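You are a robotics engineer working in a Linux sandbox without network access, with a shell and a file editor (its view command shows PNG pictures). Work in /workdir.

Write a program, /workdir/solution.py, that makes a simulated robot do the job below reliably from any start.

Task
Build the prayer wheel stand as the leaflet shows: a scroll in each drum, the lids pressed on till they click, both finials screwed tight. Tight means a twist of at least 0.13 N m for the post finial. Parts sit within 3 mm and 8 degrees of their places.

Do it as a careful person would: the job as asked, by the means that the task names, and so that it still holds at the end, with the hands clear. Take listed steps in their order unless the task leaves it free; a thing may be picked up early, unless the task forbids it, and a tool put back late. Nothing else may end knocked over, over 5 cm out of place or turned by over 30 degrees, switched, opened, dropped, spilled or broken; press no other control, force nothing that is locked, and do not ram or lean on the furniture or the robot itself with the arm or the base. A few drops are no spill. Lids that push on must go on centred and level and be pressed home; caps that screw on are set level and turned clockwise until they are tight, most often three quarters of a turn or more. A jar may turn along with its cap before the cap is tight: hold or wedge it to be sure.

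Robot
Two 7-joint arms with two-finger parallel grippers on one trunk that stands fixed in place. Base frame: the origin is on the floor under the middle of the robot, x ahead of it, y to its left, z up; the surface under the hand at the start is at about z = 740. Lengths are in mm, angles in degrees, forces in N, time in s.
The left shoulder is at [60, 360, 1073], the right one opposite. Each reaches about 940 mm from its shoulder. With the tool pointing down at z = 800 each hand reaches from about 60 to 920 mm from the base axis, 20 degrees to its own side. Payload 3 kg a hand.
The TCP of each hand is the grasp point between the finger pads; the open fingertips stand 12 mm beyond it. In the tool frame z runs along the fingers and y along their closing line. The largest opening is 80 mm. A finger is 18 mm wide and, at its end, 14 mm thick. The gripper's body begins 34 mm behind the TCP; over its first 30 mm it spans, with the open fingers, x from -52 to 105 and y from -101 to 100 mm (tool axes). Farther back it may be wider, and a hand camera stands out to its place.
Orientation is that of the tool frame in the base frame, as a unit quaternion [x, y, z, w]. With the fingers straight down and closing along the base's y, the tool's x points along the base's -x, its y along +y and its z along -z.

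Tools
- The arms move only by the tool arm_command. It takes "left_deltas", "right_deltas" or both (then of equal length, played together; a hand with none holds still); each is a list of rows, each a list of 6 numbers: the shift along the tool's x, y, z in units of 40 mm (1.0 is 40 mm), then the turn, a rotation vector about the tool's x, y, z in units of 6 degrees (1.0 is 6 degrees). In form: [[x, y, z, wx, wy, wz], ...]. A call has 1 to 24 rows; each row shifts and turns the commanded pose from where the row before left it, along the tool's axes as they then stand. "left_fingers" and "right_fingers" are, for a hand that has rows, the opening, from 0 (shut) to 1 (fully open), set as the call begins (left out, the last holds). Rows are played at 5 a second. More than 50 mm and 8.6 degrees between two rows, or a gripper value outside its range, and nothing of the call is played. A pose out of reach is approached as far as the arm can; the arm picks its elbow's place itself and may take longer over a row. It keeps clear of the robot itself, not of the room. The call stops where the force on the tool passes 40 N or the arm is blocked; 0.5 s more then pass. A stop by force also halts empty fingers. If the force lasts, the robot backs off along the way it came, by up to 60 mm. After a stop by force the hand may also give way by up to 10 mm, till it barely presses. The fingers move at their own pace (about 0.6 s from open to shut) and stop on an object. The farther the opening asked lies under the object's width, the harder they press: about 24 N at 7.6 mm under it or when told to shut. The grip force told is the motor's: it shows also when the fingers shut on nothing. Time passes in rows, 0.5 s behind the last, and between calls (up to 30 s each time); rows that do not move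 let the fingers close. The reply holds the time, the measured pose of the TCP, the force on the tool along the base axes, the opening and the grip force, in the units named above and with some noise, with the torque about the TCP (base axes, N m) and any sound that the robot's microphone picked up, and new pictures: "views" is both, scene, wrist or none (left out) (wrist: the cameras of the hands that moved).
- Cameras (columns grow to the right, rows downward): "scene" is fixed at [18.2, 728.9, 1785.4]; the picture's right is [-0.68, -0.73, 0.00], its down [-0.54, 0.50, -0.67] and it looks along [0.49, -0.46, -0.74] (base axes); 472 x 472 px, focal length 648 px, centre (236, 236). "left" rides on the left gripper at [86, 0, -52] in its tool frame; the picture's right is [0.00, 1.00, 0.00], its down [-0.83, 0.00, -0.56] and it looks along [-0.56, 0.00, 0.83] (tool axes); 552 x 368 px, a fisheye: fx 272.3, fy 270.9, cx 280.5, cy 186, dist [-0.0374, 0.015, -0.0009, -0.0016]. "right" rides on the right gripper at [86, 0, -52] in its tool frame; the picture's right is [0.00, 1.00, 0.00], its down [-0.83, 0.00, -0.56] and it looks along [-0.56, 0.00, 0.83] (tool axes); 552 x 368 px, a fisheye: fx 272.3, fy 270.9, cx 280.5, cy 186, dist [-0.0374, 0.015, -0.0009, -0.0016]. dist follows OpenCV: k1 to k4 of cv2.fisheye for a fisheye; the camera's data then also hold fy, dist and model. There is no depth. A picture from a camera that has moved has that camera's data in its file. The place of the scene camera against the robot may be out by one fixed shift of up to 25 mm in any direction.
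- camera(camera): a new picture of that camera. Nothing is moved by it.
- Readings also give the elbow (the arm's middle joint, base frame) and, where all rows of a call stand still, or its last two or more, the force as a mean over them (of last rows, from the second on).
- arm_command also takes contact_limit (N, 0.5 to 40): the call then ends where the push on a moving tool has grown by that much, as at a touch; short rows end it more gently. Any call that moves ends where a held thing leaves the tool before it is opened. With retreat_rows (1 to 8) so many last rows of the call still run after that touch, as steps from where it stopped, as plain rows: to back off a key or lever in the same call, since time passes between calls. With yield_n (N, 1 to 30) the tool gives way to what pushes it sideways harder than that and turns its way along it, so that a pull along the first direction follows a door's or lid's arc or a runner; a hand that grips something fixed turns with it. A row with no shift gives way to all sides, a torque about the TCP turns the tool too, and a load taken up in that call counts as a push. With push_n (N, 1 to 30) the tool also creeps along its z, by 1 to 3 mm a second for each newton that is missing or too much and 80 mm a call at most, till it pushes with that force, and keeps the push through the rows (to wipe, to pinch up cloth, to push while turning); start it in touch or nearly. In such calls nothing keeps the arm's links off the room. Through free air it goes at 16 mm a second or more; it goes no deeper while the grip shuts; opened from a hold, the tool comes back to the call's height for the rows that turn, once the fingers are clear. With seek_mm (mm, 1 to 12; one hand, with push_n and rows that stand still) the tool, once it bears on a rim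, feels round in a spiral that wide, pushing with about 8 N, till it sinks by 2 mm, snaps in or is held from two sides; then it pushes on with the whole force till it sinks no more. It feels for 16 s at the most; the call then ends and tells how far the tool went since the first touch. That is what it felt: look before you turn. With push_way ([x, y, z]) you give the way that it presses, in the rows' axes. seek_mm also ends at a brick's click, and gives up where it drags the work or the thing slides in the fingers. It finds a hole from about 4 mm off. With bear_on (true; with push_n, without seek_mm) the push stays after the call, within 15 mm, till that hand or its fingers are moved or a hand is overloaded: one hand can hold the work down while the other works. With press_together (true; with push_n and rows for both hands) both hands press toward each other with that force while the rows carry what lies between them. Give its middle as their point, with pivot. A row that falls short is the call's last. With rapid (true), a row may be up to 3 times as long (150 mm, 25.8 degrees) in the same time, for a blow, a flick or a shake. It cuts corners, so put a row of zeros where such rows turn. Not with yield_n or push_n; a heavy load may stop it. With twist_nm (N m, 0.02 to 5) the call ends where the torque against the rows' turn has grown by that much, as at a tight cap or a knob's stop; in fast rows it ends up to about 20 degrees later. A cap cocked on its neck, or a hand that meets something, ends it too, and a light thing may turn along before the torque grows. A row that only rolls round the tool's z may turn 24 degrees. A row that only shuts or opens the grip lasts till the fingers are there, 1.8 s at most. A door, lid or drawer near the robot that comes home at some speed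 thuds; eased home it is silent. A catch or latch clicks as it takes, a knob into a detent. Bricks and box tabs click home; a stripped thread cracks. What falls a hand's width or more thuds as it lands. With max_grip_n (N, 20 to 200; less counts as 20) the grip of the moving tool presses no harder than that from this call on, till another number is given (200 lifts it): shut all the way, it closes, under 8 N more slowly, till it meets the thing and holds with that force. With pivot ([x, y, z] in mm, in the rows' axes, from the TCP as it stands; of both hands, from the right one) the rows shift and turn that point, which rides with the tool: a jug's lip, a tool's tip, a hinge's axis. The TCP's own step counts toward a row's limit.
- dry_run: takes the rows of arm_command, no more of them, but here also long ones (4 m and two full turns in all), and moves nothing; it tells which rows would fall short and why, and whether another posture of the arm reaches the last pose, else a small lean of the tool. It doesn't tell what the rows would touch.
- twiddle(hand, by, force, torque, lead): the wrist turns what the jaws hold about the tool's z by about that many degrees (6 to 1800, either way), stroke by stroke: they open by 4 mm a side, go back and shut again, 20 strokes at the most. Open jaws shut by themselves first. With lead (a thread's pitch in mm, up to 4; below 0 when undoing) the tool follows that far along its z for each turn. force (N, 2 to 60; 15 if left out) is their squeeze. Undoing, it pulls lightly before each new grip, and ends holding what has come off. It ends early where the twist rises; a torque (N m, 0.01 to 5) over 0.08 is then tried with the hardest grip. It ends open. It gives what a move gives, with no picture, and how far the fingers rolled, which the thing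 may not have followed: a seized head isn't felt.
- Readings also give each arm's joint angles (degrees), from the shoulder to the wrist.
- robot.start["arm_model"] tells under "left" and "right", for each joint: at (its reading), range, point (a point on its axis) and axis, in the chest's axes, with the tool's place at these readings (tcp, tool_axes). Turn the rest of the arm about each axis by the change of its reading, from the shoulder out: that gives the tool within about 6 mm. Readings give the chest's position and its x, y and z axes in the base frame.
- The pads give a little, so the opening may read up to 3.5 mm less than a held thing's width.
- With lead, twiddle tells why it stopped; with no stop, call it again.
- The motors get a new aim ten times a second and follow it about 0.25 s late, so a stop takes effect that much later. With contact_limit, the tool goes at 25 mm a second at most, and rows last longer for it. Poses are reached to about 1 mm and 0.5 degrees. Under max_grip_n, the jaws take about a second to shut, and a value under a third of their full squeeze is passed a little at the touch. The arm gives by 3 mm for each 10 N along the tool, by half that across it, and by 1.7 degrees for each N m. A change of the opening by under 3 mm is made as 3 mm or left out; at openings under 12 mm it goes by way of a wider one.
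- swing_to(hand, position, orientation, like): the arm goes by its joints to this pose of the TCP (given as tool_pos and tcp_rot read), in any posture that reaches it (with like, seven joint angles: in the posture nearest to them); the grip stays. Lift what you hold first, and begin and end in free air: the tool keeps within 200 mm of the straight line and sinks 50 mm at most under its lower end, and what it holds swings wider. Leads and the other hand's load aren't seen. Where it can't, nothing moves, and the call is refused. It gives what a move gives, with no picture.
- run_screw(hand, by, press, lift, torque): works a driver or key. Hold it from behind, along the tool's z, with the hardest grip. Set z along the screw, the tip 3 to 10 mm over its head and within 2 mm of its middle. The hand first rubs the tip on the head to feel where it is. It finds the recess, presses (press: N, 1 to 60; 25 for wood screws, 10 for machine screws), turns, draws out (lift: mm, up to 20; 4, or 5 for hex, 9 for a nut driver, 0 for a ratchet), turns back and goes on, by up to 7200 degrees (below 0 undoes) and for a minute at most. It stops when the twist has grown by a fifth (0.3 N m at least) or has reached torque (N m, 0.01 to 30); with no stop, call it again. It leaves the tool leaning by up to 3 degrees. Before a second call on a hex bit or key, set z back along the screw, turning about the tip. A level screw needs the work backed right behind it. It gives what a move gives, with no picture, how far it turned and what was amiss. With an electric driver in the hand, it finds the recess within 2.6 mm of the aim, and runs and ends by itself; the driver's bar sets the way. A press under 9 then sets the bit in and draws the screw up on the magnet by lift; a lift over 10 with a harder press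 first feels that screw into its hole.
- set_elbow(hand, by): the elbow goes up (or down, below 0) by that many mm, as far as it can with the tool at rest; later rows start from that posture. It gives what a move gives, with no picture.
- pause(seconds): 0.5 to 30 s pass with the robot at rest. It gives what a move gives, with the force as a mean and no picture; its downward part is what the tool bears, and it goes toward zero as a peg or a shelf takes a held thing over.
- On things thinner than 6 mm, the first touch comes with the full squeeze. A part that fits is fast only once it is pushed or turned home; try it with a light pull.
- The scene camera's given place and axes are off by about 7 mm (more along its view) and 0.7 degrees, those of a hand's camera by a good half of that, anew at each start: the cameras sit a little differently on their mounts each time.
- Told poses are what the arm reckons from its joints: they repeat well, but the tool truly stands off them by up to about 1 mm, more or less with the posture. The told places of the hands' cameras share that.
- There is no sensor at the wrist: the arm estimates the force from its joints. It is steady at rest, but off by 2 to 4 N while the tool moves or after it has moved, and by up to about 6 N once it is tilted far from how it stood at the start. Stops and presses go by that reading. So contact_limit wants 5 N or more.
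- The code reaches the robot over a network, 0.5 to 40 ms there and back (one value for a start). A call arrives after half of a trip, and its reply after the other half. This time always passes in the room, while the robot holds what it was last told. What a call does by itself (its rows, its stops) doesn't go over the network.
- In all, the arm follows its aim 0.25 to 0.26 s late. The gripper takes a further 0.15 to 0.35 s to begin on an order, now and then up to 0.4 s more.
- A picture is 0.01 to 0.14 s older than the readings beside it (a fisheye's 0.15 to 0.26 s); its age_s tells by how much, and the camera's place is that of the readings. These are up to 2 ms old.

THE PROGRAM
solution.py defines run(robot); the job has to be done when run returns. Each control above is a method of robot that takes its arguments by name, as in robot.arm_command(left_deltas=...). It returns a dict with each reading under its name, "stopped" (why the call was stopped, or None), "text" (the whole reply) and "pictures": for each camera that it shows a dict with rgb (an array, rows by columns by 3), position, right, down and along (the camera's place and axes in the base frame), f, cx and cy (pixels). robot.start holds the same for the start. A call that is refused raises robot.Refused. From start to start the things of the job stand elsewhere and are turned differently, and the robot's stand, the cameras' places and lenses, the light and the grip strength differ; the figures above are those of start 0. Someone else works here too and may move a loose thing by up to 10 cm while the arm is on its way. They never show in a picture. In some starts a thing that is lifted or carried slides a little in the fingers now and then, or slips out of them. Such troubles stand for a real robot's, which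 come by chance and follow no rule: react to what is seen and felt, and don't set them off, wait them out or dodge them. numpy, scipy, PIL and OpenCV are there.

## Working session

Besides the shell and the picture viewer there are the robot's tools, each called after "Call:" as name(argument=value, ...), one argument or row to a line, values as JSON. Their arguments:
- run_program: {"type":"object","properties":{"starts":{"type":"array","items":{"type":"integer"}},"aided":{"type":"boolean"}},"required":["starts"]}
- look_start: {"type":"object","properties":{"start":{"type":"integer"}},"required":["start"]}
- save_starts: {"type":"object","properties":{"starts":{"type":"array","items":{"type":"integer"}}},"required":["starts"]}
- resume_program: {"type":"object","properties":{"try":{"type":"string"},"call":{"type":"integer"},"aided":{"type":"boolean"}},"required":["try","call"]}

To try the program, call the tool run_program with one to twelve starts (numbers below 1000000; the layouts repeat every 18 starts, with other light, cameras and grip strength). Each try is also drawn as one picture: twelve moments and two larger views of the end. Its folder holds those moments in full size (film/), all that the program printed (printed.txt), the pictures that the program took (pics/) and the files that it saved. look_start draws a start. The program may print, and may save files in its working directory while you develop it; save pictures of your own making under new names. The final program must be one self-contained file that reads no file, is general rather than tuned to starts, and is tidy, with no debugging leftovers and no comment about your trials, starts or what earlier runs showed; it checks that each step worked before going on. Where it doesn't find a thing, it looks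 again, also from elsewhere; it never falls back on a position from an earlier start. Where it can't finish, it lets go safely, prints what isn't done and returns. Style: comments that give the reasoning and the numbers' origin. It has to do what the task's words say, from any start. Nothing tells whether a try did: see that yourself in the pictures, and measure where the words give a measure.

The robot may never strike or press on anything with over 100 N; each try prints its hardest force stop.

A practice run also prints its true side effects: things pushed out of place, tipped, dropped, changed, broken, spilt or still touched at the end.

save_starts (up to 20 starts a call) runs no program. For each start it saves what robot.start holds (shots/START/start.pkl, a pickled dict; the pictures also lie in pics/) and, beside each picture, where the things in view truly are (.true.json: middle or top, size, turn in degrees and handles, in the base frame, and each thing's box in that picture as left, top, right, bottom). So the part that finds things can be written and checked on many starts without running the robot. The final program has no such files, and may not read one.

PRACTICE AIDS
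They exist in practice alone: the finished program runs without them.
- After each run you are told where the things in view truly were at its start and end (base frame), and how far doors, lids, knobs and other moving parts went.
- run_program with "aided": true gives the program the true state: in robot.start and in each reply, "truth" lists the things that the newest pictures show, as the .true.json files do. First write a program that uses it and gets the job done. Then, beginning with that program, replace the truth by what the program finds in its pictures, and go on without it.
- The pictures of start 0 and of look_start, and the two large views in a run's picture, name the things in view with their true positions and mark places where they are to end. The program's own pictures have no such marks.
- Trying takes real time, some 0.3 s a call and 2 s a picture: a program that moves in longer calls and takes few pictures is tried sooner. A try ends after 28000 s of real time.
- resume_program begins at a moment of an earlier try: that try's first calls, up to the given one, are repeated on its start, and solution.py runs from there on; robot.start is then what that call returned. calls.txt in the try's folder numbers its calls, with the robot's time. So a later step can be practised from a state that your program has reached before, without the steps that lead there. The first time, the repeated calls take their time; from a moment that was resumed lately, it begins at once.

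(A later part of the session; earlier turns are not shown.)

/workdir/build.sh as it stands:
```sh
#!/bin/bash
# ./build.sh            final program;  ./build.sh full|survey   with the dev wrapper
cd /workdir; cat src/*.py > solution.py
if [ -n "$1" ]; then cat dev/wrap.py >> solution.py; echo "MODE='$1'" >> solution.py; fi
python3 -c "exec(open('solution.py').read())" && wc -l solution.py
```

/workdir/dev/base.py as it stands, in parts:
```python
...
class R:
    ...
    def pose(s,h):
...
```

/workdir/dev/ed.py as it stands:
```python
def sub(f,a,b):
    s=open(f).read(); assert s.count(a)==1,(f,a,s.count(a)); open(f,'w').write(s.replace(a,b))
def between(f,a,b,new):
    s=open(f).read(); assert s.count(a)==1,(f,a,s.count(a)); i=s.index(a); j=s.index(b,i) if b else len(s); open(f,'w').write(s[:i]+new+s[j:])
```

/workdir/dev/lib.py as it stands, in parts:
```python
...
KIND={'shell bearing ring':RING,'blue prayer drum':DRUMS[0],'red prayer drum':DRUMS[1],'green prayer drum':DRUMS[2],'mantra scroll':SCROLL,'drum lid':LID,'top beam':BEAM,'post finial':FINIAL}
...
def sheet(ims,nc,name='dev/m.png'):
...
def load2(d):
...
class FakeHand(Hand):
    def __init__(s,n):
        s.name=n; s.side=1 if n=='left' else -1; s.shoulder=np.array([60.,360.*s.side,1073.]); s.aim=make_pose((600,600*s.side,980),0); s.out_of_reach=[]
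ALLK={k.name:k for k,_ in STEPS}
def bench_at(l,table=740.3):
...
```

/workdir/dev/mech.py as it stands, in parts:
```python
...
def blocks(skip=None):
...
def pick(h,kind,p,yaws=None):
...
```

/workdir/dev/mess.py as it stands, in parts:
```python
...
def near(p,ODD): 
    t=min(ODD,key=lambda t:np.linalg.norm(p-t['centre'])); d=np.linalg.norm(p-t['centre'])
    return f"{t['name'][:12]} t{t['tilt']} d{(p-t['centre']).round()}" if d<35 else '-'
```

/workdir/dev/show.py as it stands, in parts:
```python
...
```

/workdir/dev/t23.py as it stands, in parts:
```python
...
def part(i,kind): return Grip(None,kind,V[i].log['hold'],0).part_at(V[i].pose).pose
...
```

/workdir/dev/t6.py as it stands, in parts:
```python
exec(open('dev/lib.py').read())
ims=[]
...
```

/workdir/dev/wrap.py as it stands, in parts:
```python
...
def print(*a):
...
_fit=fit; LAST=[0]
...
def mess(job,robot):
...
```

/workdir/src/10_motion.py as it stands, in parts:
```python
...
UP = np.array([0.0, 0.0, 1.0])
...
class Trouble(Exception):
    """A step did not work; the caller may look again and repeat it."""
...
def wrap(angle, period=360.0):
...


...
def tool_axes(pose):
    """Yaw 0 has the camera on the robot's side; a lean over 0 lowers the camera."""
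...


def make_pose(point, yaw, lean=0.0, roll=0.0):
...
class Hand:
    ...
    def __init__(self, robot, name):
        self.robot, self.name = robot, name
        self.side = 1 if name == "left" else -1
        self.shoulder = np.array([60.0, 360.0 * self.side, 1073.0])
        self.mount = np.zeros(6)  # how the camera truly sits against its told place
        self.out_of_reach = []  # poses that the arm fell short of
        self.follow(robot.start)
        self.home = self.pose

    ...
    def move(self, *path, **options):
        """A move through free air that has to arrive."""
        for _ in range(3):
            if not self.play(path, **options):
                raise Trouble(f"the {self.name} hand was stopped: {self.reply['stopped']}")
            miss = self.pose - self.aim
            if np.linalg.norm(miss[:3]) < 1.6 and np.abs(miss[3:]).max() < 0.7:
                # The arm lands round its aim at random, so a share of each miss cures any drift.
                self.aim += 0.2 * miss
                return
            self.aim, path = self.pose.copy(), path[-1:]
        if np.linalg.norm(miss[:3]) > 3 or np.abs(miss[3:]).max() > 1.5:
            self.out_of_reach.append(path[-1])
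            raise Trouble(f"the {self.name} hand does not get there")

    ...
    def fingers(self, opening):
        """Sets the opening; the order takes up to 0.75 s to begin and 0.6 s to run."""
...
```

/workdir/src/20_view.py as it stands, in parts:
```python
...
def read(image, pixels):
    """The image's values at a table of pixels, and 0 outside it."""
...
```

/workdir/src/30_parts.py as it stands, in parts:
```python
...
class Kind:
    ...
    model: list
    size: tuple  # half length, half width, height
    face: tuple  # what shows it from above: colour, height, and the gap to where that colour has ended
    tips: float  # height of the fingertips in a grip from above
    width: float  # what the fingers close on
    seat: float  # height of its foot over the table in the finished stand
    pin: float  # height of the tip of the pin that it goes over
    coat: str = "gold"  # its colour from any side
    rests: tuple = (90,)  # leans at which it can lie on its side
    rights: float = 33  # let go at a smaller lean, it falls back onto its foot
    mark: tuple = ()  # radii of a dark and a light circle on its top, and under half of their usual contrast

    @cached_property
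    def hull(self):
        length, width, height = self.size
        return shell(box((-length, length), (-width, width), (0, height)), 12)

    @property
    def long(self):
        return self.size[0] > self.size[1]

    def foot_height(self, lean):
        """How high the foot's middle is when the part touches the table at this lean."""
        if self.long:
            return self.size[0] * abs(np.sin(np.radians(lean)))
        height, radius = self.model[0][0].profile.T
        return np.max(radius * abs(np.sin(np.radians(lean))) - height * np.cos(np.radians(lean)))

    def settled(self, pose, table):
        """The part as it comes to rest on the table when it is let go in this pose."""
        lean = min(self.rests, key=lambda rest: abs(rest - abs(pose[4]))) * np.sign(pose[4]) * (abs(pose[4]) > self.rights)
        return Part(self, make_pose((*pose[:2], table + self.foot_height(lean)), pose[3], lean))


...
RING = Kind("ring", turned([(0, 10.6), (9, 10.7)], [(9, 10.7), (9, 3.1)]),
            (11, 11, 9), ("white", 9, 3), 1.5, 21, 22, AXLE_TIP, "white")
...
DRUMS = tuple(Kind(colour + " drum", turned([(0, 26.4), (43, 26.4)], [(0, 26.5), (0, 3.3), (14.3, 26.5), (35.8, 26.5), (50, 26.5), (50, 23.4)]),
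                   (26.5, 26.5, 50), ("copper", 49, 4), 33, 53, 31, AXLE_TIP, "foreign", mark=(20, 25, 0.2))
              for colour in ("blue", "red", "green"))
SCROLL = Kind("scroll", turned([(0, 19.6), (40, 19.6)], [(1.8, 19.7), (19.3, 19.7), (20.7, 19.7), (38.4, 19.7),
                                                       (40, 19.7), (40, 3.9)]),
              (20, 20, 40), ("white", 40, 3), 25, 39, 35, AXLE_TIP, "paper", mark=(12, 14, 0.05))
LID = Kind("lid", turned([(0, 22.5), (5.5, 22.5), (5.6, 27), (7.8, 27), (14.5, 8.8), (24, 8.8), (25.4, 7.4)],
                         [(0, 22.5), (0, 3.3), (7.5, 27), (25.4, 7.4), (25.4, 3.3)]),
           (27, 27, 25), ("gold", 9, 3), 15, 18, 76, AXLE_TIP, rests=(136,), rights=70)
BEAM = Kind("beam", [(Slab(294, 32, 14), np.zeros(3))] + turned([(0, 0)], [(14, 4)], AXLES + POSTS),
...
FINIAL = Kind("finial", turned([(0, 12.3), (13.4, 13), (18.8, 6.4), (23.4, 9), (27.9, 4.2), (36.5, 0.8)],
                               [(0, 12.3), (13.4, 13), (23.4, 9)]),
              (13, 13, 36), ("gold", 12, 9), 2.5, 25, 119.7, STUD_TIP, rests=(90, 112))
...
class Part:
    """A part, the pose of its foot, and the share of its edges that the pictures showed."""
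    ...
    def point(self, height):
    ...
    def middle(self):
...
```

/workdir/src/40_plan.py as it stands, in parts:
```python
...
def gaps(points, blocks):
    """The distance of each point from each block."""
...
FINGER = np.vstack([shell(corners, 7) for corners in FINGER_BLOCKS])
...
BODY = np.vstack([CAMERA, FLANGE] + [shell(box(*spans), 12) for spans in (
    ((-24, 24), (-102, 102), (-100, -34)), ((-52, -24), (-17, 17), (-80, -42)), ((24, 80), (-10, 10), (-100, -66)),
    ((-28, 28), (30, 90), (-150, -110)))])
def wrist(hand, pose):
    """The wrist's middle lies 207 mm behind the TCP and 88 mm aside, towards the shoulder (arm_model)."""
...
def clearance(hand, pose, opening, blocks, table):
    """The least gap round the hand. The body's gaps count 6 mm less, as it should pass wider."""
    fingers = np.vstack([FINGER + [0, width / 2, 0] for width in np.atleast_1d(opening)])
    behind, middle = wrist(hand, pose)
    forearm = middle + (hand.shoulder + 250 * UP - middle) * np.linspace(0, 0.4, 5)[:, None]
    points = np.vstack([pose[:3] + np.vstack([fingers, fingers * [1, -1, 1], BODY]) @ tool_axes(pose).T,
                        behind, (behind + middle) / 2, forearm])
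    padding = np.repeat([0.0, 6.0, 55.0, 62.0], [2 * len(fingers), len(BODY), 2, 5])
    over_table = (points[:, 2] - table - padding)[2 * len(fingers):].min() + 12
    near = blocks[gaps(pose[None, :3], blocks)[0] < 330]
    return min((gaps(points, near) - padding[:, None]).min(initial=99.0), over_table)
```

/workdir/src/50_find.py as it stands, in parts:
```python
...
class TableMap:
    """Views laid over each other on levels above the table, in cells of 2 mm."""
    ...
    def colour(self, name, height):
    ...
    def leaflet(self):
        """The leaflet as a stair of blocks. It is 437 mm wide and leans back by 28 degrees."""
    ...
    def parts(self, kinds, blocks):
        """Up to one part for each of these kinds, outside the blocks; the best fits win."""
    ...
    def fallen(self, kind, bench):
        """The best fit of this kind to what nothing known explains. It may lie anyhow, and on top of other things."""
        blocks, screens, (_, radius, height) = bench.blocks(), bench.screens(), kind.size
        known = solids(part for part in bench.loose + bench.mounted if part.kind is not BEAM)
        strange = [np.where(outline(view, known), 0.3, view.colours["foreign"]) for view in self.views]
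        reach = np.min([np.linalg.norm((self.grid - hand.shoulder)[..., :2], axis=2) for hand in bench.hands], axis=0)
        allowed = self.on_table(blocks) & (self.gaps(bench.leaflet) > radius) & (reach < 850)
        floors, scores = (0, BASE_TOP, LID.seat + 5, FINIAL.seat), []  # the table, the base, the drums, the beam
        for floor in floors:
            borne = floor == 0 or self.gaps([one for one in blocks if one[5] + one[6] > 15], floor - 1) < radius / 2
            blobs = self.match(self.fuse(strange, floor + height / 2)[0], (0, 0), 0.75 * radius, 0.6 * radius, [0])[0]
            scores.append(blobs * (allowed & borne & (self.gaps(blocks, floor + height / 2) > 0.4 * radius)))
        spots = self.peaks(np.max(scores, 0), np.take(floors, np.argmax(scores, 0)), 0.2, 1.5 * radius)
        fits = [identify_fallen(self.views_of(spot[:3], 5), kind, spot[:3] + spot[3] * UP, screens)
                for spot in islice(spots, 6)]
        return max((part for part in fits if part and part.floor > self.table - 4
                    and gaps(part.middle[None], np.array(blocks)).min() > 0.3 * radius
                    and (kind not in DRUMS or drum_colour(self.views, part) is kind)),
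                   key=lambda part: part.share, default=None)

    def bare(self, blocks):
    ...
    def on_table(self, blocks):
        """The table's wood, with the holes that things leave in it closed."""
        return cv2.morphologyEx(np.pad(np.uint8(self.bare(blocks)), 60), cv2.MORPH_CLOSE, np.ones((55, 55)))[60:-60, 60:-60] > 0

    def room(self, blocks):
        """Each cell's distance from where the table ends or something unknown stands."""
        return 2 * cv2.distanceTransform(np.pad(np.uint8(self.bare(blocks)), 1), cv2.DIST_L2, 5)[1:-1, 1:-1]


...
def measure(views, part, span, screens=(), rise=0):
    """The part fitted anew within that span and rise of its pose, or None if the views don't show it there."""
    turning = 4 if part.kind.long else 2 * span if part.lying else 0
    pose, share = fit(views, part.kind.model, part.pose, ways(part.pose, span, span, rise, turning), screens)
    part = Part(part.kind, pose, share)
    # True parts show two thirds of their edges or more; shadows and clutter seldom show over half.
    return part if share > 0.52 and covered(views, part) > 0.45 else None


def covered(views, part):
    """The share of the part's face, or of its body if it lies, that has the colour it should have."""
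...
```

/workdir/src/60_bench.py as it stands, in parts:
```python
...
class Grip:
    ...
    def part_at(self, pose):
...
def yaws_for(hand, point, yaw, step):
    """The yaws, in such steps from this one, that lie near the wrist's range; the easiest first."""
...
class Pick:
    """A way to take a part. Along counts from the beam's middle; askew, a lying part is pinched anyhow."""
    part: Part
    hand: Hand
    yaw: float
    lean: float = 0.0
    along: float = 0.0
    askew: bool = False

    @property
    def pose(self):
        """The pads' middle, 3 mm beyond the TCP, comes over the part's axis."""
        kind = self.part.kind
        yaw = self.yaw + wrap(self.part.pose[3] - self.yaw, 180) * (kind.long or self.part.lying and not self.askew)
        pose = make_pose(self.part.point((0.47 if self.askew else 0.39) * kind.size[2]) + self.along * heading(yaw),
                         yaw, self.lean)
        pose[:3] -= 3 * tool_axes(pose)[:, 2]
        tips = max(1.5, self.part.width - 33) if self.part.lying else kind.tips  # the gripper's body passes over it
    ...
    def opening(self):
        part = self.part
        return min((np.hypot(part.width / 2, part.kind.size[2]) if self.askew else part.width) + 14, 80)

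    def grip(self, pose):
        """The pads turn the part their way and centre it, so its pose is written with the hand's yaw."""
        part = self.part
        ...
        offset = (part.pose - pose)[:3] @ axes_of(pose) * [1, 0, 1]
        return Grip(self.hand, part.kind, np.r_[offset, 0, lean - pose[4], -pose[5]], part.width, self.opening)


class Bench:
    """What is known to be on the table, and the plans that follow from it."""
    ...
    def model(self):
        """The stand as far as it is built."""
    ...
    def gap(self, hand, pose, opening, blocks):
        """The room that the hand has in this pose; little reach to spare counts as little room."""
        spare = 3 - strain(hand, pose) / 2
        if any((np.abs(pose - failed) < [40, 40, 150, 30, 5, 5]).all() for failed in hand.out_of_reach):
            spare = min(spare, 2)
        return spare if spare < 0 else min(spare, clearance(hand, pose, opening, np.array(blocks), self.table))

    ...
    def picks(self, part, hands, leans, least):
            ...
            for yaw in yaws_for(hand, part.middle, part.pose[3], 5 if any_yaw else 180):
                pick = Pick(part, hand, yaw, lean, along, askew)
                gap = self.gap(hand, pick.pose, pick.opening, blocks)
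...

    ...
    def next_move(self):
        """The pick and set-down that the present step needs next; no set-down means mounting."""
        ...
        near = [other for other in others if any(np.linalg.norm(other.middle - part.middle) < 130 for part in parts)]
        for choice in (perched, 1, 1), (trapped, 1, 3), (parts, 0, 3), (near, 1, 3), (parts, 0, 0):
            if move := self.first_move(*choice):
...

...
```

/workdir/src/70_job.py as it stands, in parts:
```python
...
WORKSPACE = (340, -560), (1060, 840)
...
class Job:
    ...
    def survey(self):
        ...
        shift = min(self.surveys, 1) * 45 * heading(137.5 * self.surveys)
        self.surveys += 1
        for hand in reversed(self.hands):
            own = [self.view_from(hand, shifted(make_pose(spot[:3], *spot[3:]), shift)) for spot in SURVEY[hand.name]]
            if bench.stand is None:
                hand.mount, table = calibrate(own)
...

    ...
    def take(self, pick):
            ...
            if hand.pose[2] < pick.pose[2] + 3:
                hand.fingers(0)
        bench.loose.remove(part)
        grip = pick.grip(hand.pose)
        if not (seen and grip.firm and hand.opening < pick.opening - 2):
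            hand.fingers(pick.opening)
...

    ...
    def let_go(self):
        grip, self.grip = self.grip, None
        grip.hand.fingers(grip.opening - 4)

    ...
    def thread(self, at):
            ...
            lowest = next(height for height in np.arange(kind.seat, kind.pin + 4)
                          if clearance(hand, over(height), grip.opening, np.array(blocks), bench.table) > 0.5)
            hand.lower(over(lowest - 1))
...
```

```bash
cd /workdir && cat > dev/t49.py <<'EOF'
exec(open('/workdir/dev/mess.py').read())
def resurvey(d,i):
    V,D=load2(d); views=V[i:i+18]; l=D['log'][i+17]; B=bench_at(l,D['table']); M=TableMap(views,B.table,*WORKSPACE); B.leaflet=TableMap(V[:18],B.table,*WORKSPACE).leaflet()
    B.stand=D['log'][min(i+18,len(V)-1)]['stand']; B.loose=[]; B.loose=M.parts(B.missing,B.blocks()); B.grid=M.grid; B.room=M.room([one for one in B.blocks() if one[5]<200])
    T={(t['name'],tuple(np.round(np.array(t['centre'])/8))):t for v in views for t in v.truth if t['name'] in KIND}
    return B,M,list(T.values())
if __name__=='__main__':
    _if=identify_fallen; _fit=fit; LAST=[0]
    def fit(*a,**k):
        LAST[0]=_fit(*a,**k); return LAST[0]
    def identify_fallen(views,kind,spot,screens):
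        r=_if(views,kind,spot,screens); q=Part(kind,*LAST[0])
        print('        ','ok' if r else 'no',spot.round(),f'lean {q.pose[4]:.0f} yaw {q.pose[3]:.0f} share {q.share:.2f} cov {covered(views,q):.2f} floor {q.floor-B.table:.1f} gap {gaps(q.middle[None],np.array(B.blocks())).min():.0f}',near(q.middle,ODD),flush=True)
        return r
    ims=[]
    for a in sys.argv[1:]:
        if 'start' in a: d=a; continue
        B,M,ODD=resurvey(d,int(a)); print(d,a,'missing',[k.name for k in B.missing],[(p.kind.name,p.middle.round(),round(p.share,2),near(p.middle,ODD)) for p in B.loose if not any(KIND[t['name']] is p.kind and np.linalg.norm(p.middle-t['centre'])<4 for t in ODD)])
        ims.append(np.dstack([M.wood*255,M.on_table(B.blocks())*120,M.bare(B.blocks())*200]))
        for kind in B.missing: p=M.fallen(kind,B); print('  ',kind.name,'->',p and near(p.middle,ODD))
    sheet(ims,2,'dev/m1.png')
EOF
python3 dev/t49.py 027_start10 179 027_start11 222 300 | sed 's/np.float64//g'; python3 dev/show.py 027_start12 199 027_start11 218 027_start10 131 027_start11 153
```

```text
027_start10 179 missing ['green drum'] [('ring', array([423., 174., 745.]), (0.58), '-')]
         ok [436. 160. 741.] lean 141 yaw 179 share 0.73 cov 1.00 floor 0.0 gap 25 -
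         ok [ 422. -492.  741.] lean 126 yaw -180 share 0.86 cov 1.00 floor 12.0 gap 153 -
         ok [500.  12. 741.] lean 0 yaw -34 share 0.78 cov 0.68 floor 0.1 gap 68 green prayer t0 d[-0.  1.  1.]
         ok [436.  84. 741.] lean 141 yaw -179 share 0.74 cov 1.00 floor 10.2 gap 72 -
         ok [ 422. -360.  741.] lean 126 yaw 179 share 0.52 cov 1.00 floor 4.2 gap 45 -
         ok [ 426. -452.  741.] lean 126 yaw 180 share 0.78 cov 1.00 floor 3.1 gap 132 -
   green drum -> green prayer t0 d[-0.  1.  1.]
027_start11 222 missing ['lid'] []
         ok [562. 148. 741.] lean 132 yaw -65 share 0.77 cov 0.86 floor -2.0 gap 7 drum lid t133 d[1. 1. 0.]
         no [420. 752. 741.] lean 114 yaw 177 share 0.79 cov 0.00 floor -14.4 gap 429 -
         no [604.  80. 762.] lean 66 yaw -178 share 0.58 cov 0.22 floor 13.6 gap 20 -
         no [602. 318. 762.] lean 77 yaw 1 share 0.49 cov 0.13 floor 24.8 gap 21 -
         no [612. 120. 762.] lean 118 yaw 0 share 0.59 cov 0.34 floor 13.7 gap 15 -
         no [674.  76. 762.] lean 72 yaw -12 share 0.49 cov 0.02 floor 15.6 gap 0 -
   lid -> None
027_start11 300 missing ['lid'] []
         ok [562. 146. 741.] lean 133 yaw -66 share 0.75 cov 0.89 floor -1.4 gap 8 drum lid t133 d[1. 1. 1.]
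         no [422. 172. 741.] lean 126 yaw -173 share 0.62 cov 0.00 floor -5.2 gap 133 -
         no [422. 112. 741.] lean 132 yaw -173 share 0.63 cov 0.00 floor 5.1 gap 129 -
         no [420. 318. 741.] lean 43 yaw 2 share 0.49 cov 0.00 floor -10.3 gap 172 -
         no [ 460. -498.  741.] lean 35 yaw 96 share 0.56 cov 0.08 floor -5.5 gap 288 -
         no [422. 812. 741.] lean 130 yaw -169 share 0.44 cov 0.00 floor -15.5 gap 467 -
   lid -> None
```

View /workdir/dev/m.png

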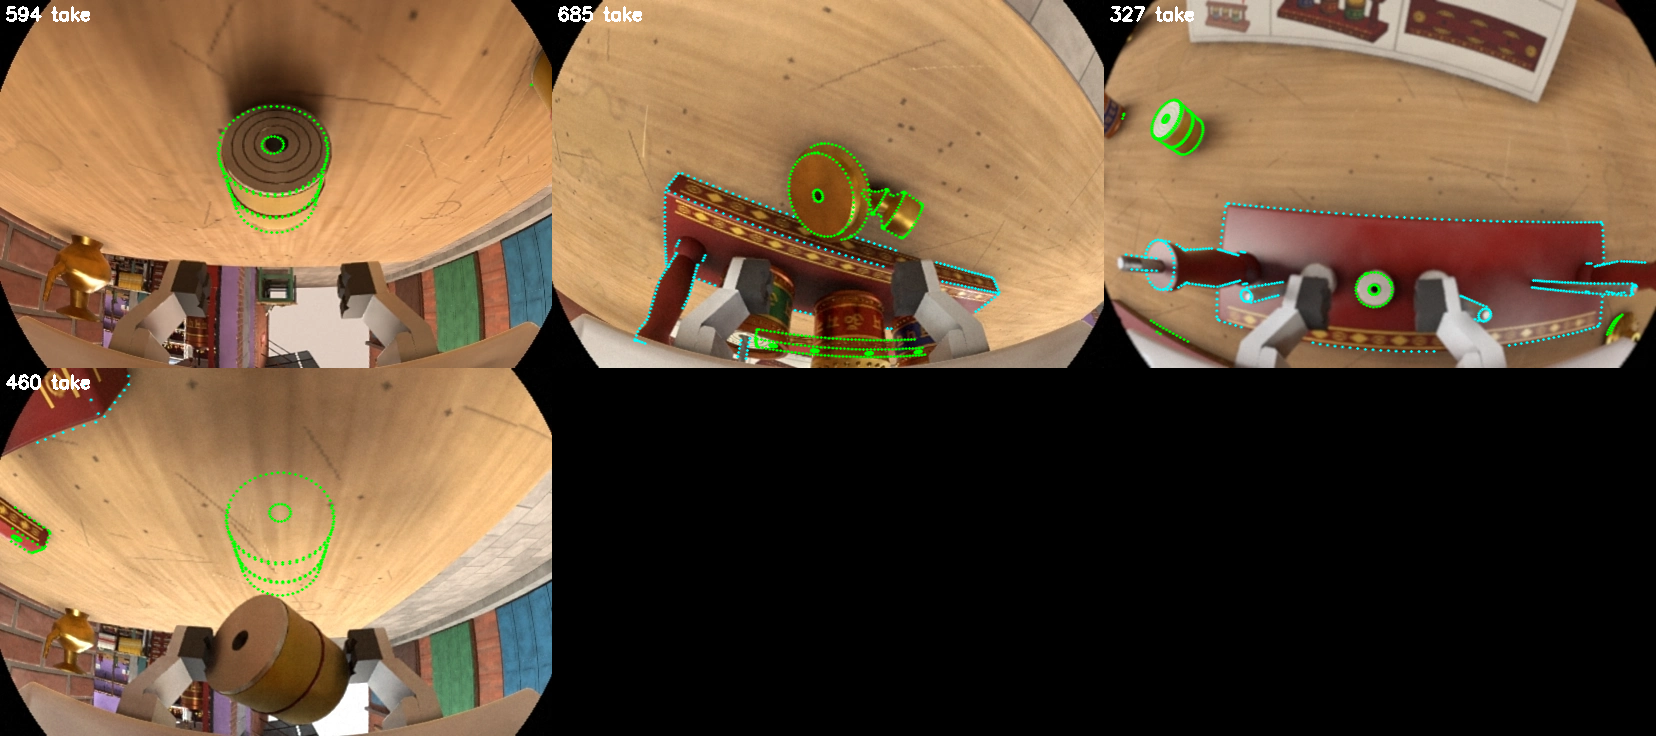

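View /workdir/dev/m1.png

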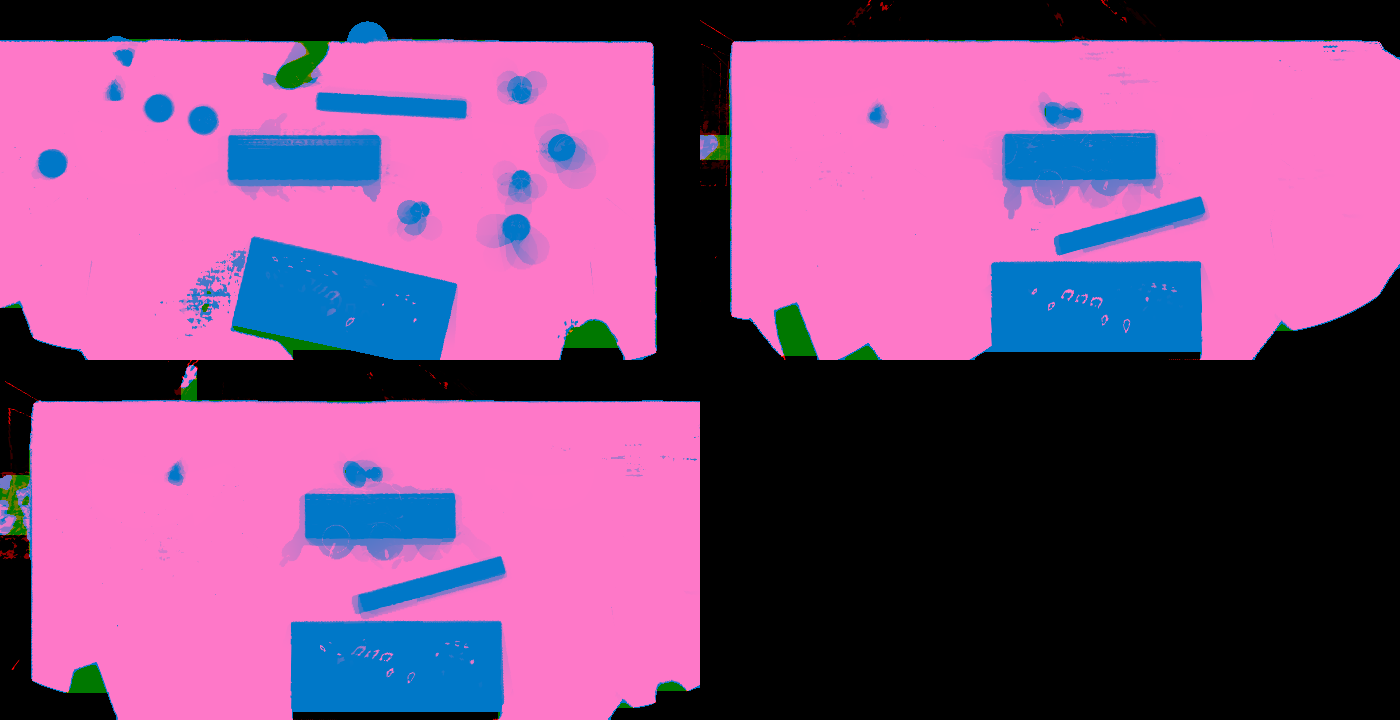

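```bash
cd /workdir && python3 - <<'EOF'
exec(open('dev/ed.py').read())
f='src/50_find.py'
sub(f,'np.array(blocks)).min() > 0.3 * radius','np.array(blocks)).min() > 2')
between(f,'''        """The table's wood, with the holes''','    def room(self','''        """The table's wood with the holes closed that things leave in it, less 14 mm along its edge."""
        closed = cv2.dilate(np.pad(np.uint8(self.bare(blocks)), 60), np.ones((55, 55)))
        return cv2.erode(closed, np.ones((69, 69)))[60:-60, 60:-60] > 0

''')
sub(f,'''    # True parts show two thirds of their edges or more; shadows and clutter seldom show over half.
    return part if share > 0.52 and covered(views, part) > 0.45 else None''','''    # True parts show 60% of their edges or more; shadows and clutter seldom show over half.
    # A single view of a lying part may show only its shaded end, which takes on the table's colour.
    return part if share > 0.52 and (part.lying and len(views) == 1 or covered(views, part) > 0.45) else None''')
f='src/30_parts.py'
sub(f,'rests: tuple = (90,)  # leans at which it can lie on its side','rests: tuple = (90, 180)  # leans at which it can lie, other than on its foot')
sub(f,'rests=(136,)','rests=(136, 180)')
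between(f,'        lean = min(self.rests','        return Part(self, make_pose','''        lean = wrap(pose[4])
        lean = min(self.rests, key=lambda rest: abs(rest - abs(lean))) * np.sign(lean) * (abs(lean) > self.rights)
''')
sub(f,'''    def foot_height(self, lean):''','''    @cached_property
    def span(self):
        """Its greatest width in any direction."""
        profile = self.model[0][0].profile
        return np.linalg.norm(profile[:, None] - profile * [1, -1], axis=2).max()

    def foot_height(self, lean):''')
f='src/60_bench.py'
sub(f,'''    askew: bool = False
''','''    askew: bool = False
    slack: float = 14.0  # how much wider than the part the fingers open
''')
between(f,'''        part = self.part
        return min((np.hypot''','''
    def grip(self''','''        return min((self.part.kind.span if self.askew else self.part.width) + self.slack, 80)
''')
sub(f,'0, lean - pose[4], -pose[5]]','0, wrap(lean - pose[4]), -pose[5]]')
sub(f,'Pick(part, hand, yaw, lean, along, askew)','Pick(part, hand, yaw, lean, along, askew, 14 if least > 2 else 7)')
sub(f,'hand.out_of_reach):\n            spare = min(spare, 2)','hand.failed):\n            spare = min(spare, 1)')
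sub(f,'''        for choice in (perched, 1, 1), (trapped, 1, 3), (parts, 0, 3), (near, 1, 3), (parts, 0, 0):''',
'''        for choice in ((perched, 1, 3), (perched, 1, 2), (trapped, 1, 3), (parts, 0, 3), (near, 1, 3),
                       (parts, 0, 2), (parts, 0, 0)):''')
f='src/10_motion.py'
sub(f,'self.out_of_reach = []  # poses that the arm fell short of','self.failed = []  # poses that the arm did not get to')
sub(f,'self.out_of_reach.append','self.failed.append')
f='src/70_job.py'
sub(f,'''                hand.fingers(0)
        bench.loose.remove(part)''','''                hand.fingers(0)
            else:
                hand.failed.append(pick.pose)
        bench.loose.remove(part)''')
sub(f,'grip.hand.fingers(grip.opening - 4)','grip.hand.fingers(np.clip(grip.hand.opening + 9, grip.opening - 4, 80))')
sub('dev/lib.py','s.out_of_reach=[]','s.failed=[]')
EOF
cat > dev/t50.py <<'EOF'
exec(open('/workdir/dev/t49.py').read().split("if __name__")[0])
def playout(B,n=6):
    for _ in range(n):
        t0=time.time()
        try: pick,land=B.next_move()
        except Trouble as e: print('   TROUBLE',e,round(time.time()-t0)); return False
        p=pick.part; print('   ',p.kind.name,p.pose[:5].round(),pick.hand.name,pick.pose[3:5].round(),'askew'*pick.askew,'slack',pick.slack,'gap',round(B.gap(pick.hand,pick.pose,pick.opening,B.blocks(p)),1),'->',land is not None and land[:5].round(),round(time.time()-t0),'s',flush=True)
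        B.loose.remove(p)
        if land is None: B.done+=1; return True
        B.loose.append(p.kind.settled(pick.grip(pick.pose).part_at(land).pose,B.table))
if __name__=='__main__':
  for a in sys.argv[1:]:
    if 'start' in a: d=a; continue
    B,M,ODD=resurvey(d,int(a)); print(d,a)
    for kind in B.missing:
        p=M.fallen(kind,B); print('  ',kind.name,'->',p and near(p.middle,ODD))
        if p: B.loose.append(p)
    if 'start12' in d:
        p=[p for p in B.loose if p.kind is SCROLL and not p.lying][0]; p.pose=make_pose(p.point(40),-25,180); playout(B)
    playout(B)
EOF
python3 dev/t50.py 027_start10 111 027_start11 191 027_start12 203 | sed 's/np.float64//g'
```

```text
027_start10 111
   ring -> shell bearin t0 d[-0. -0.  1.]
    ring [649.  86. 762. -53.   0.] left [-178.  -50.]  slack 7 gap 0.0 -> [632. 261. 757.  30. -50.] 16 s
    ring [630. 260. 741.  30.   0.] left [-50.   0.]  slack 14 gap 17.8 -> False 0 s
027_start11 191
   lid -> drum lid t136 d[0. 0. 1.]
    lid [ 754. -103.  741.    0.    0.] right [60.  0.]  slack 14 gap 25.2 -> [670. -60. 768.  60.   0.] 1 s
    lid [670. -60. 741.  60.   0.] left [-65.   0.]  slack 14 gap 14.5 -> False 1 s
027_start12 203Traceback (most recent call last):
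  File "/workdir/dev/t50.py", line 16, in <module>
    p=M.fallen(kind,B); print('  ',kind.name,'->',p and near(p.middle,ODD))
                                                        ~~~~^^^^^^^^^^^^^^
  File "<string>", line 9, in near
ValueError: min() iterable argument is empty
```

```bash
cd /workdir && python3 - <<'EOF'
exec(open('dev/ed.py').read())
f='src/60_bench.py'
sub(f,'spare = min(spare, 1)','spare = min(spare, 0.8)')
sub(f,'(perched, 1, 2)','(perched, 1, 1)')
sub(f,'(parts, 0, 2), (parts, 0, 0))','(parts, 0, 1), (parts, 0, 0.3))')
sub('dev/mess.py',"    t=min(ODD","    if not ODD: return p.round()\n    t=min(ODD")
sub('dev/t50.py',"    playout(B)\n","    playout(B)\n    if 'start11' in d: playout(B); playout(B)\n")
EOF
python3 dev/t50.py 027_start10 111 027_start11 191 027_start12 203 | sed 's/np.float64//g'
cat > dev/t51.py <<'EOF'
exec(open('/workdir/dev/lib.py').read())
B=Bench([FakeHand('left'),FakeHand('right')]); B.stand=make_pose((650,50,740),-90); B.done=0
for kind,done in ((RING,0),(DRUMS[0],3),(SCROLL,6),(LID,9),(FINIAL,13)):
  B.done=done; print(kind.name)
  for along in (0,18,36,72,98,125,145):
    row=[]
    for across in (-40,-30,-20,-10,0,10,20,30,40):
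        p=Part(kind,make_pose((650+across,50+along,761.5),0)); B.loose=[p]; bl=B.blocks(p)
        if gaps((p.pose[:3]+[0,0,1])[None],np.array(bl[1:])).min()<kind.size[1]-1: row.append('  .  '); continue
        best=max(B.gap(h,(k:=Pick(p,h,y,l,0,False,7)).pose,k.opening,bl) for h in B.hands for l in (0,-20,20,30,-40,-50) for y in yaws_for(h,p.middle,0,10)) if along in(0,18,36,98,145) else -99
        row.append(f'{best:5.1f}')
    print(f'{along:4d}',' '.join(row))
EOF
python3 dev/t51.py
```

```text
027_start10 111
   ring -> shell bearin t0 d[-0. -0.  1.]
   TROUBLE no ring can be taken 19
027_start11 191
   lid -> drum lid t136 d[0. 0. 1.]
    lid [ 754. -103.  741.    0.    0.] right [60.  0.]  slack 14 gap 25.2 -> [670. -60. 768.  60.   0.] 1 s
    lid [670. -60. 741.  60.   0.] left [-65.   0.]  slack 14 gap 14.5 -> False 1 s
    lid [565. 137. 765. -94. 137.] left [-134.  -50.] askew slack 14 gap 4.5 -> [550. -36. 776. -90. -50.] 4 s
    lid [550. -40. 765. -90. 136.] left [-90.  30.]  slack 14 gap 11.7 -> [550. -49. 770. -90. -50.] 1 s
    lid [550. -40. 741. -90.   0.] left [-80.   0.]  slack 14 gap 55.6 -> False 1 s
    beam [786. 303. 741. -75.   0.] left [105. -10.]  slack 14 gap 3.5 -> [730. 577. 756.  90. -10.] 1 s
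    beam [730. 440. 741.  90.   0.] left [-90.   0.]  slack 14 gap 36.9 -> False 1 s
027_start12 203
   scroll -> [684. 561. 759.]
    scroll [685. 581. 760.  88.  92.] left [88. 30.]  slack 14 gap 12.5 -> [547. 619. 761.  30. -50.] 0 s
    scroll [550. 620. 741.  30.   0.] left [-10.   0.]  slack 14 gap 25.0 -> False 0 s
    scroll [561. 491. 781. -25. 180.] left [-25.  30.]  slack 14 gap 18.7 -> [531. 490. 765.  -0. -50.] 0 s
    scroll [550. 490. 760.  -0.  90.] left [-0. 30.]  slack 14 gap 18.7 -> [549. 489. 761.  30. -50.] 0 s
    scroll [550. 490. 741.  30.   0.] left [-25.   0.]  slack 14 gap 56.7 -> False 0 s
ring
   0   2.0   2.0   2.0   .     .     .    -0.0  -0.1   2.0
  18   2.0   2.0   2.0   0.0  -0.0  -0.0  -1.9   0.4   2.0
  36   2.2   2.0   2.0   2.0  -0.5  -0.2   0.8   2.0   2.2
  72 -99.0 -99.0 -99.0   .     .     .   -99.0 -99.0 -99.0
  98   2.2   2.0   0.0   0.0  -0.9  -1.0   0.0   2.0   2.2
 125 -99.0 -99.0   .     .     .     .     .   -99.0 -99.0
 145   5.2   2.0   2.0   0.0   .     2.0   2.0   2.0   5.2
blue drum
   0  26.4   .     .     .     .     .     .     .    12.5
  18  26.3   .     .     .     .     .     .     .    13.8
  36  24.6  14.6   4.7   0.0   .    -0.2   2.7   5.7  13.5
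  72 -99.0   .     .     .     .     .     .     .   -99.0
  98  19.4   9.6   .     .     .     .     .     4.2  13.7
 125 -99.0   .     .     .     .     .     .     .   -99.0
 145  26.7   .     .     .     .     .     .     .    23.7
scroll
   0   .     .     .     .     .     .     .     .     .  
  18   .     .     .     .     .     .     .     .     .  
  36   1.5   0.0   .     .     .     .     .     0.0   1.5
  72   .     .     .     .     .     .     .     .     .  
  98   5.6   .     .     .     .     .     .     .     5.6
 125 -99.0 -99.0   .     .     .     .     .   -99.0 -99.0
 145  24.9  15.1   .     .     .     .     .    19.2  21.8
lid
   0   .     .     .     .     .     .     .     .     .  
  18   .     .     .     .     .     .     .     .     .  
  36   3.1   .     .     .     .     .     .     .     3.1
  72   .     .     .     .     .     .     .     .     .  
  98   .     .     .     .     .     .     .     .     .  
 125 -99.0   .     .     .     .     .     .     .   -99.0
 145  15.5   .     .     .     .     .     .     .    15.6
finial
   0   3.0   .     .     .     .     .     .     .    -0.0
  18   2.9   .     .     .     .     .     .     .    -0.2
  36   0.7   0.0   .     .     .     .     .    -0.1  -0.2
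  72 -99.0   .     .     .     .     .     .     .   -99.0
  98   3.0   0.0   .     .     .     .     .    -0.1   1.5
 125 -99.0 -99.0   .     .     .     .     .   -99.0 -99.0
 145   3.6   3.0   .     .     .     .     .     2.8   4.4
```

```bash
cd /workdir && python3 - <<'EOF'
exec(open('dev/ed.py').read())
f='src/40_plan.py'
between(f,'''    """The least gap round the hand.''',None,'''    """The least gap round the hand. The body should pass wider than the fingers, so its gaps count up to 6 mm less."""
    fingers = np.vstack([(FINGER + [0, width / 2, 0]) * [1, side, 1] for width in np.atleast_1d(opening) for side in (1, -1)])
    behind, middle = wrist(hand, pose)
    forearm = middle + (hand.shoulder + 250 * UP - middle) * np.linspace(0, 0.4, 5)[:, None]
    body = np.vstack([pose[:3] + BODY @ tool_axes(pose).T, behind, (behind + middle) / 2, forearm])
    radii = np.repeat([0.0, 49.0, 56.0], [len(BODY), 2, 5])
    near = blocks[gaps(pose[None, :3], blocks)[0] < 330]
    wide = (np.minimum(gaps(body, near).min(1, initial=199.0), body[:, 2] - table + 12) - radii).min()
    return min(gaps(pose[:3] + fingers @ tool_axes(pose).T, near).min(initial=99.0), max(wide - 6, wide / 6))
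''')
sub('src/70_job.py','bench.table) > 0.5)','bench.table) > 1.1)')
sub('dev/t51.py','((RING,0),(DRUMS[0],3),(SCROLL,6),(LID,9),(FINIAL,13))','((RING,0),)')
sub('dev/t51.py','(0,18,36,72,98,125,145):','(0,18,36,98):')
EOF
python3 dev/t51.py; export OMP_NUM_THREADS=1; cat dev/t18.py | head -30
```

```text
ring
   0   2.0   2.0   2.0   .     .     .     0.7   0.8   2.0
  18   2.0   2.0   2.0   0.5   0.5   0.5   0.7   1.1   2.0
  36   2.2   2.0   2.0   2.0   0.6   0.5   1.1   2.0   2.2
  98   2.2   2.0   0.4   0.4   0.3   0.4   0.2   2.0   2.2
exec(open('/workdir/dev/lib.py').read())
BN=pickle.load(open('/workdir/dev/benches.pkl','rb'))
def bench_of(s,tilt=90):
    st,lf,loose,room=BN[s]; B=Bench([FakeHand('left'),FakeHand('right')]); B.table=740.3; B.stand,B.leaflet,B.room=st,lf,room
    B.loose=[Part(ALLK[n],p.copy()) for n,p in loose]
    for p in B.loose:
        if p.kind is FINIAL: p.pose[4]=tilt; p.pose[2]=740.3+FINIAL.foot_height(tilt)
    B.grid=level_grid(*WORKSPACE,2.,740.3)
    return B
def draw(B,pose=None,op=40):
    im=np.uint8(np.clip(B.room*1.0,0,120))[...,None].repeat(3,2).copy(); g=B.grid.reshape(-1,3)*[1,1,0]
    for b in B.blocks(): im[(gaps(g,b[None])[:,0]==0).reshape(im.shape[:2])]=(255,min(255,int(b[7]-740)*2),0)
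    for p in B.loose:
        if p.lying: q=(p.point(36)[:2]-WORKSPACE[0])/2; cv2.circle(im,(int(q[1]),int(q[0])),2,(0,255,255),-1)
    return im[::-1,::-1]
def simulate(B):
    out=[];tmax=0;t0=time.time()
    for i,(kind,at) in enumerate(STEPS):
        B.done=i; txt=kind.name[:3]+':'
        for n in range(9):
            t=time.time()
            try: pick,pose=B.next_move()
            except Trouble: txt+='FAIL'+str([p.pose[:2].round() for p in B.loose if p.kind is kind]); B.loose.remove([p for p in B.loose if p.kind is kind][0]); break
            tmax=max(tmax,time.time()-t)
            h=pick.hand; g=B.gap(h,pick.pose,pick.opening,B.blocks(pick.part)); k=pick.part.kind; grip=pick.grip(pick.pose)
            txt+=('' if k is kind else '{'+k.name[:3]+'}')+h.name[0].upper()+(f'{pick.lean:+.0f}' if pick.lean else '')+(f'~{abs(wrap(pick.yaw-pick.part.pose[3],180)):.0f}' if pick.askew else '')+(f'[{g:.0f}]' if g<6 else '')
            B.route(h,at_height(pick.pose,pick.pose[2]+50),pick.opening,None); h.aim=pick.pose
            B.loose.remove(pick.part)
            if pose is None:
                seat=B.seat(kind,at); goal=grip.pose_for(make_pose(at_height(seat.pose,740+kind.pin+26)[:3],B.mounting_yaw(h,seat))); B.route(h,goal,kind.width,grip); h.aim=goal
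```

```bash
cd /workdir && python3 - <<'EOF'
exec(open('dev/ed.py').read())
sub('src/70_job.py','''        self.surveys += 1
''','''        self.surveys += 1
        if self.surveys > 25:
            raise Trouble("more searching is of no use")
''')
EOF
export OMP_NUM_THREADS=1; (python3 dev/t18.py "range(18)" 90 > dev/a.txt 2>&1 & python3 dev/t18.py "range(18)" 112 > dev/b.txt 2>&1; wait); cat dev/a.txt | cut -c1-250; grep -c FAIL dev/b.txt; grep FAIL dev/b.txt | cut -c1-250
```

```text
0 1.4s/12s bea:L-10>(600,380)L fin:L+30[4]>(570,220)L fin:R>(700,-100)R+30>(710,-100)R
1 0.9s/14s rin:L[6] rin:R>(630,-70)L scr:L-10>(810,480)L scr:L-30>(800,490)L lid:L[3] lid:L-10[5]>(730,-10)L bea:L-20>(600,480)L fin:R+30>(710,-30)L fin:L+30>(600,20)L
2 0.5s/11s rin:R>(660,-90)L lid:R[3]>(670,-90)L bea:L-10>(550,480)L fin:L+20>(720,10)L+30>(580,10)L fin:L+30>(720,10)L+30>(720,10)L+30>(720,10)L+30>(720,10)L+30>(720,10)L+30>(720,10)L+30>(720,10)L+30>(720,10)L+30>(720,10)LOOP
3 3.0s/17s rin:{fin}L~40[4]>(560,-130){bea}L>(490,30)R rin:L[5] rin:R+10>(780,-210)R fin:L+30>(550,-130)L fin:L~65[5]>(590,-190)R+30>(590,-200)L
4 0.7s/13s rin:R-10>(650,20)L rin:R-30>(650,20)L rin:L-10>(650,420)L lid:L[4] bea:L-30>(650,430)L fin:R+30>(650,-30)L fin:R>(780,-90)R+20>(690,-50)L+30>(700,-50)L+30>(710,-50)L+30>(680,-40)L+30>(680,-40)L+30>(680,-40)L+30>(680,-40)L+30>(680,-40)LOOP
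5 1.0s/17s rin:R-10>(590,0)L lid:R>(580,-30)L fin:L+30>(610,-50)L fin:L~65[4]>(670,0)R+30[6]>(680,0)L
6 0.6s/13s lid:R+10>(690,-110)R bea:L-10>(550,380)L fin:R-50>(620,-100)L fin:R+30>(550,-80)L
7 2.3s/27s rin:R>(690,-80)L rin:R-20>(650,-90)L blu:L-10>(790,380)L scr:L-10>(770,350)L lid:R>(640,-130)L bea:L+10[3]>(650,-130)L fin:R+30>(640,-120)L fin:FAIL[array([850.,  21.])]
8 0.7s/9s rin:{scr}L-40[4]>(760,640)L rin:R>(650,-20)L lid:R>(600,-30)L fin:R+30>(650,-70)L fin:R+30>(690,-50)L
9 2.9s/17s rin:R+20>(680,-90)L rin:R>(650,-90)L rin:{gre}L>(770,470)L[6] bea:L+10>(550,480)L fin:L+30>(550,-70)L fin:L~60>(640,0)L+30>(630,0)L
10 0.3s/8s lid:L[5] bea:L-10>(550,280)L fin:R+30>(550,-180)L fin:R+30>(570,-190)L
11 1.4s/19s bea:L-10[3]>(730,440)L fin:L+30>(600,-50)L fin:L+20~70>(550,180)L+30>(550,180)L
12 0.8s/11s rin:R>(640,30)L bea:L-10>(550,480)L fin:L+20>(640,0)R+30>(580,-90)L fin:L+30>(640,0)L+30>(650,0)L+30>(650,0)L+30>(650,0)L+30>(650,0)L+30>(650,0)L+30>(650,0)L+30>(650,0)L+30>(650,0)LOOP
13 9.6s/27s rin:{fin}L[3]>(650,330)L rin:R-10>(670,-80)L rin:R>(800,-160)R>(670,-80)L blu:L-10>(700,490)L scr:L-10>(800,500)L lid:R-30[3]>(630,-130)L bea:L-10>(640,70)L fin:L+20>(710,0)L+30>(640,310)L fin:L+30>(720,0)L+30>(730,0)L+30>(700,0)L+30>(710
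14 0.6s/11s rin:R>(640,-90)L bea:L-10>(590,-140)L fin:R+30>(590,-150)L fin:L+30>(550,-130)L
15 0.6s/12s rin:R>(690,40)L lid:R>(630,-150)L bea:L-10>(550,480)L fin:R+30>(620,-140)L fin:L+30>(600,0)L
16 2.8s/21s bea:L-10[6]>(550,330)L fin:R~70>(690,-150)R+30[6]>(610,-150)L fin:L~50[4]>(750,330)L+20>(720,340)L+30>(720,340)L+30>(720,340)L+30>(720,340)L+30>(720,340)L+30>(720,340)L+30>(720,340)L+30>(720,340)LOOP
17 0.8s/13s rin:R>(600,130)L rin:R>(650,-90)L scr:L-10>(760,350)L lid:R-10>(800,-160)R fin:L+30>(630,-140)L fin:R+30>(650,-150)L[5]
0
```

```bash
cd /workdir && sed -n '31,45p' dev/t18.py
```

```text
                break
            B.route(h,at_height(pose,pose[2]+25),k.width,grip); h.aim=pose
            p=grip.part_at(pose); txt+=f'>({p.pose[0]:.0f},{p.pose[1]:.0f})'
            B.loose.append(Part(k,np.r_[p.pose[:2],740.3+k.foot_height(p.pose[4]),p.pose[3:]] if p.lying else make_pose((*p.pose[:2],740.3),p.pose[3])))
        else: txt+='LOOP'; B.loose.remove([p for p in B.loose if p.kind is kind][0])
        out.append(txt)
    return out,tmax,time.time()-t0
if __name__=='__main__':
    for s in eval(sys.argv[1]):
        B=bench_of(s,int(sys.argv[2]))
        o,t,tt=simulate(B); print(s,f'{t:.1f}s/{tt:.0f}s',' '.join(x for x in o if x[4:] not in('L','R')))
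```

```bash
cd /workdir && python3 - <<'EOF'
exec(open('dev/ed.py').read())
between('dev/t18.py','            B.loose.append(Part(k,np.r_','        else: txt','            B.loose.append(k.settled(p.pose,740.3))\n')
EOF
export OMP_NUM_THREADS=1; (python3 dev/t18.py "range(18)" 90 > dev/a.txt 2>&1 & python3 dev/t18.py "range(18)" 112 > dev/b.txt 2>&1; wait); grep "FAIL\|LOOP\|Err" dev/a.txt dev/b.txt | cut -c1-250; ./build.sh drop; cp -r src bak/src_028
```

```text
dev/a.txt:7 2.9s/31s rin:R>(690,-80)L rin:R-20>(650,-90)L blu:L-10>(790,380)L scr:L-10>(770,350)L lid:R>(640,-130)L bea:L+10[3]>(650,-130)L fin:R+30>(640,-120)L fin:FAIL[array([850.,  21.])]
dev/b.txt:7 7.8s/38s rin:R>(690,-80)L rin:R-20>(860,-160)R-20>(650,-90)L blu:L-10>(790,380)L scr:L-10>(770,350)L lid:R>(640,-130)L bea:L+10[3]>(650,-130)L fin:R+30>(640,-120)L fin:FAIL[array([850.,  21.])]
1621 solution.py
```

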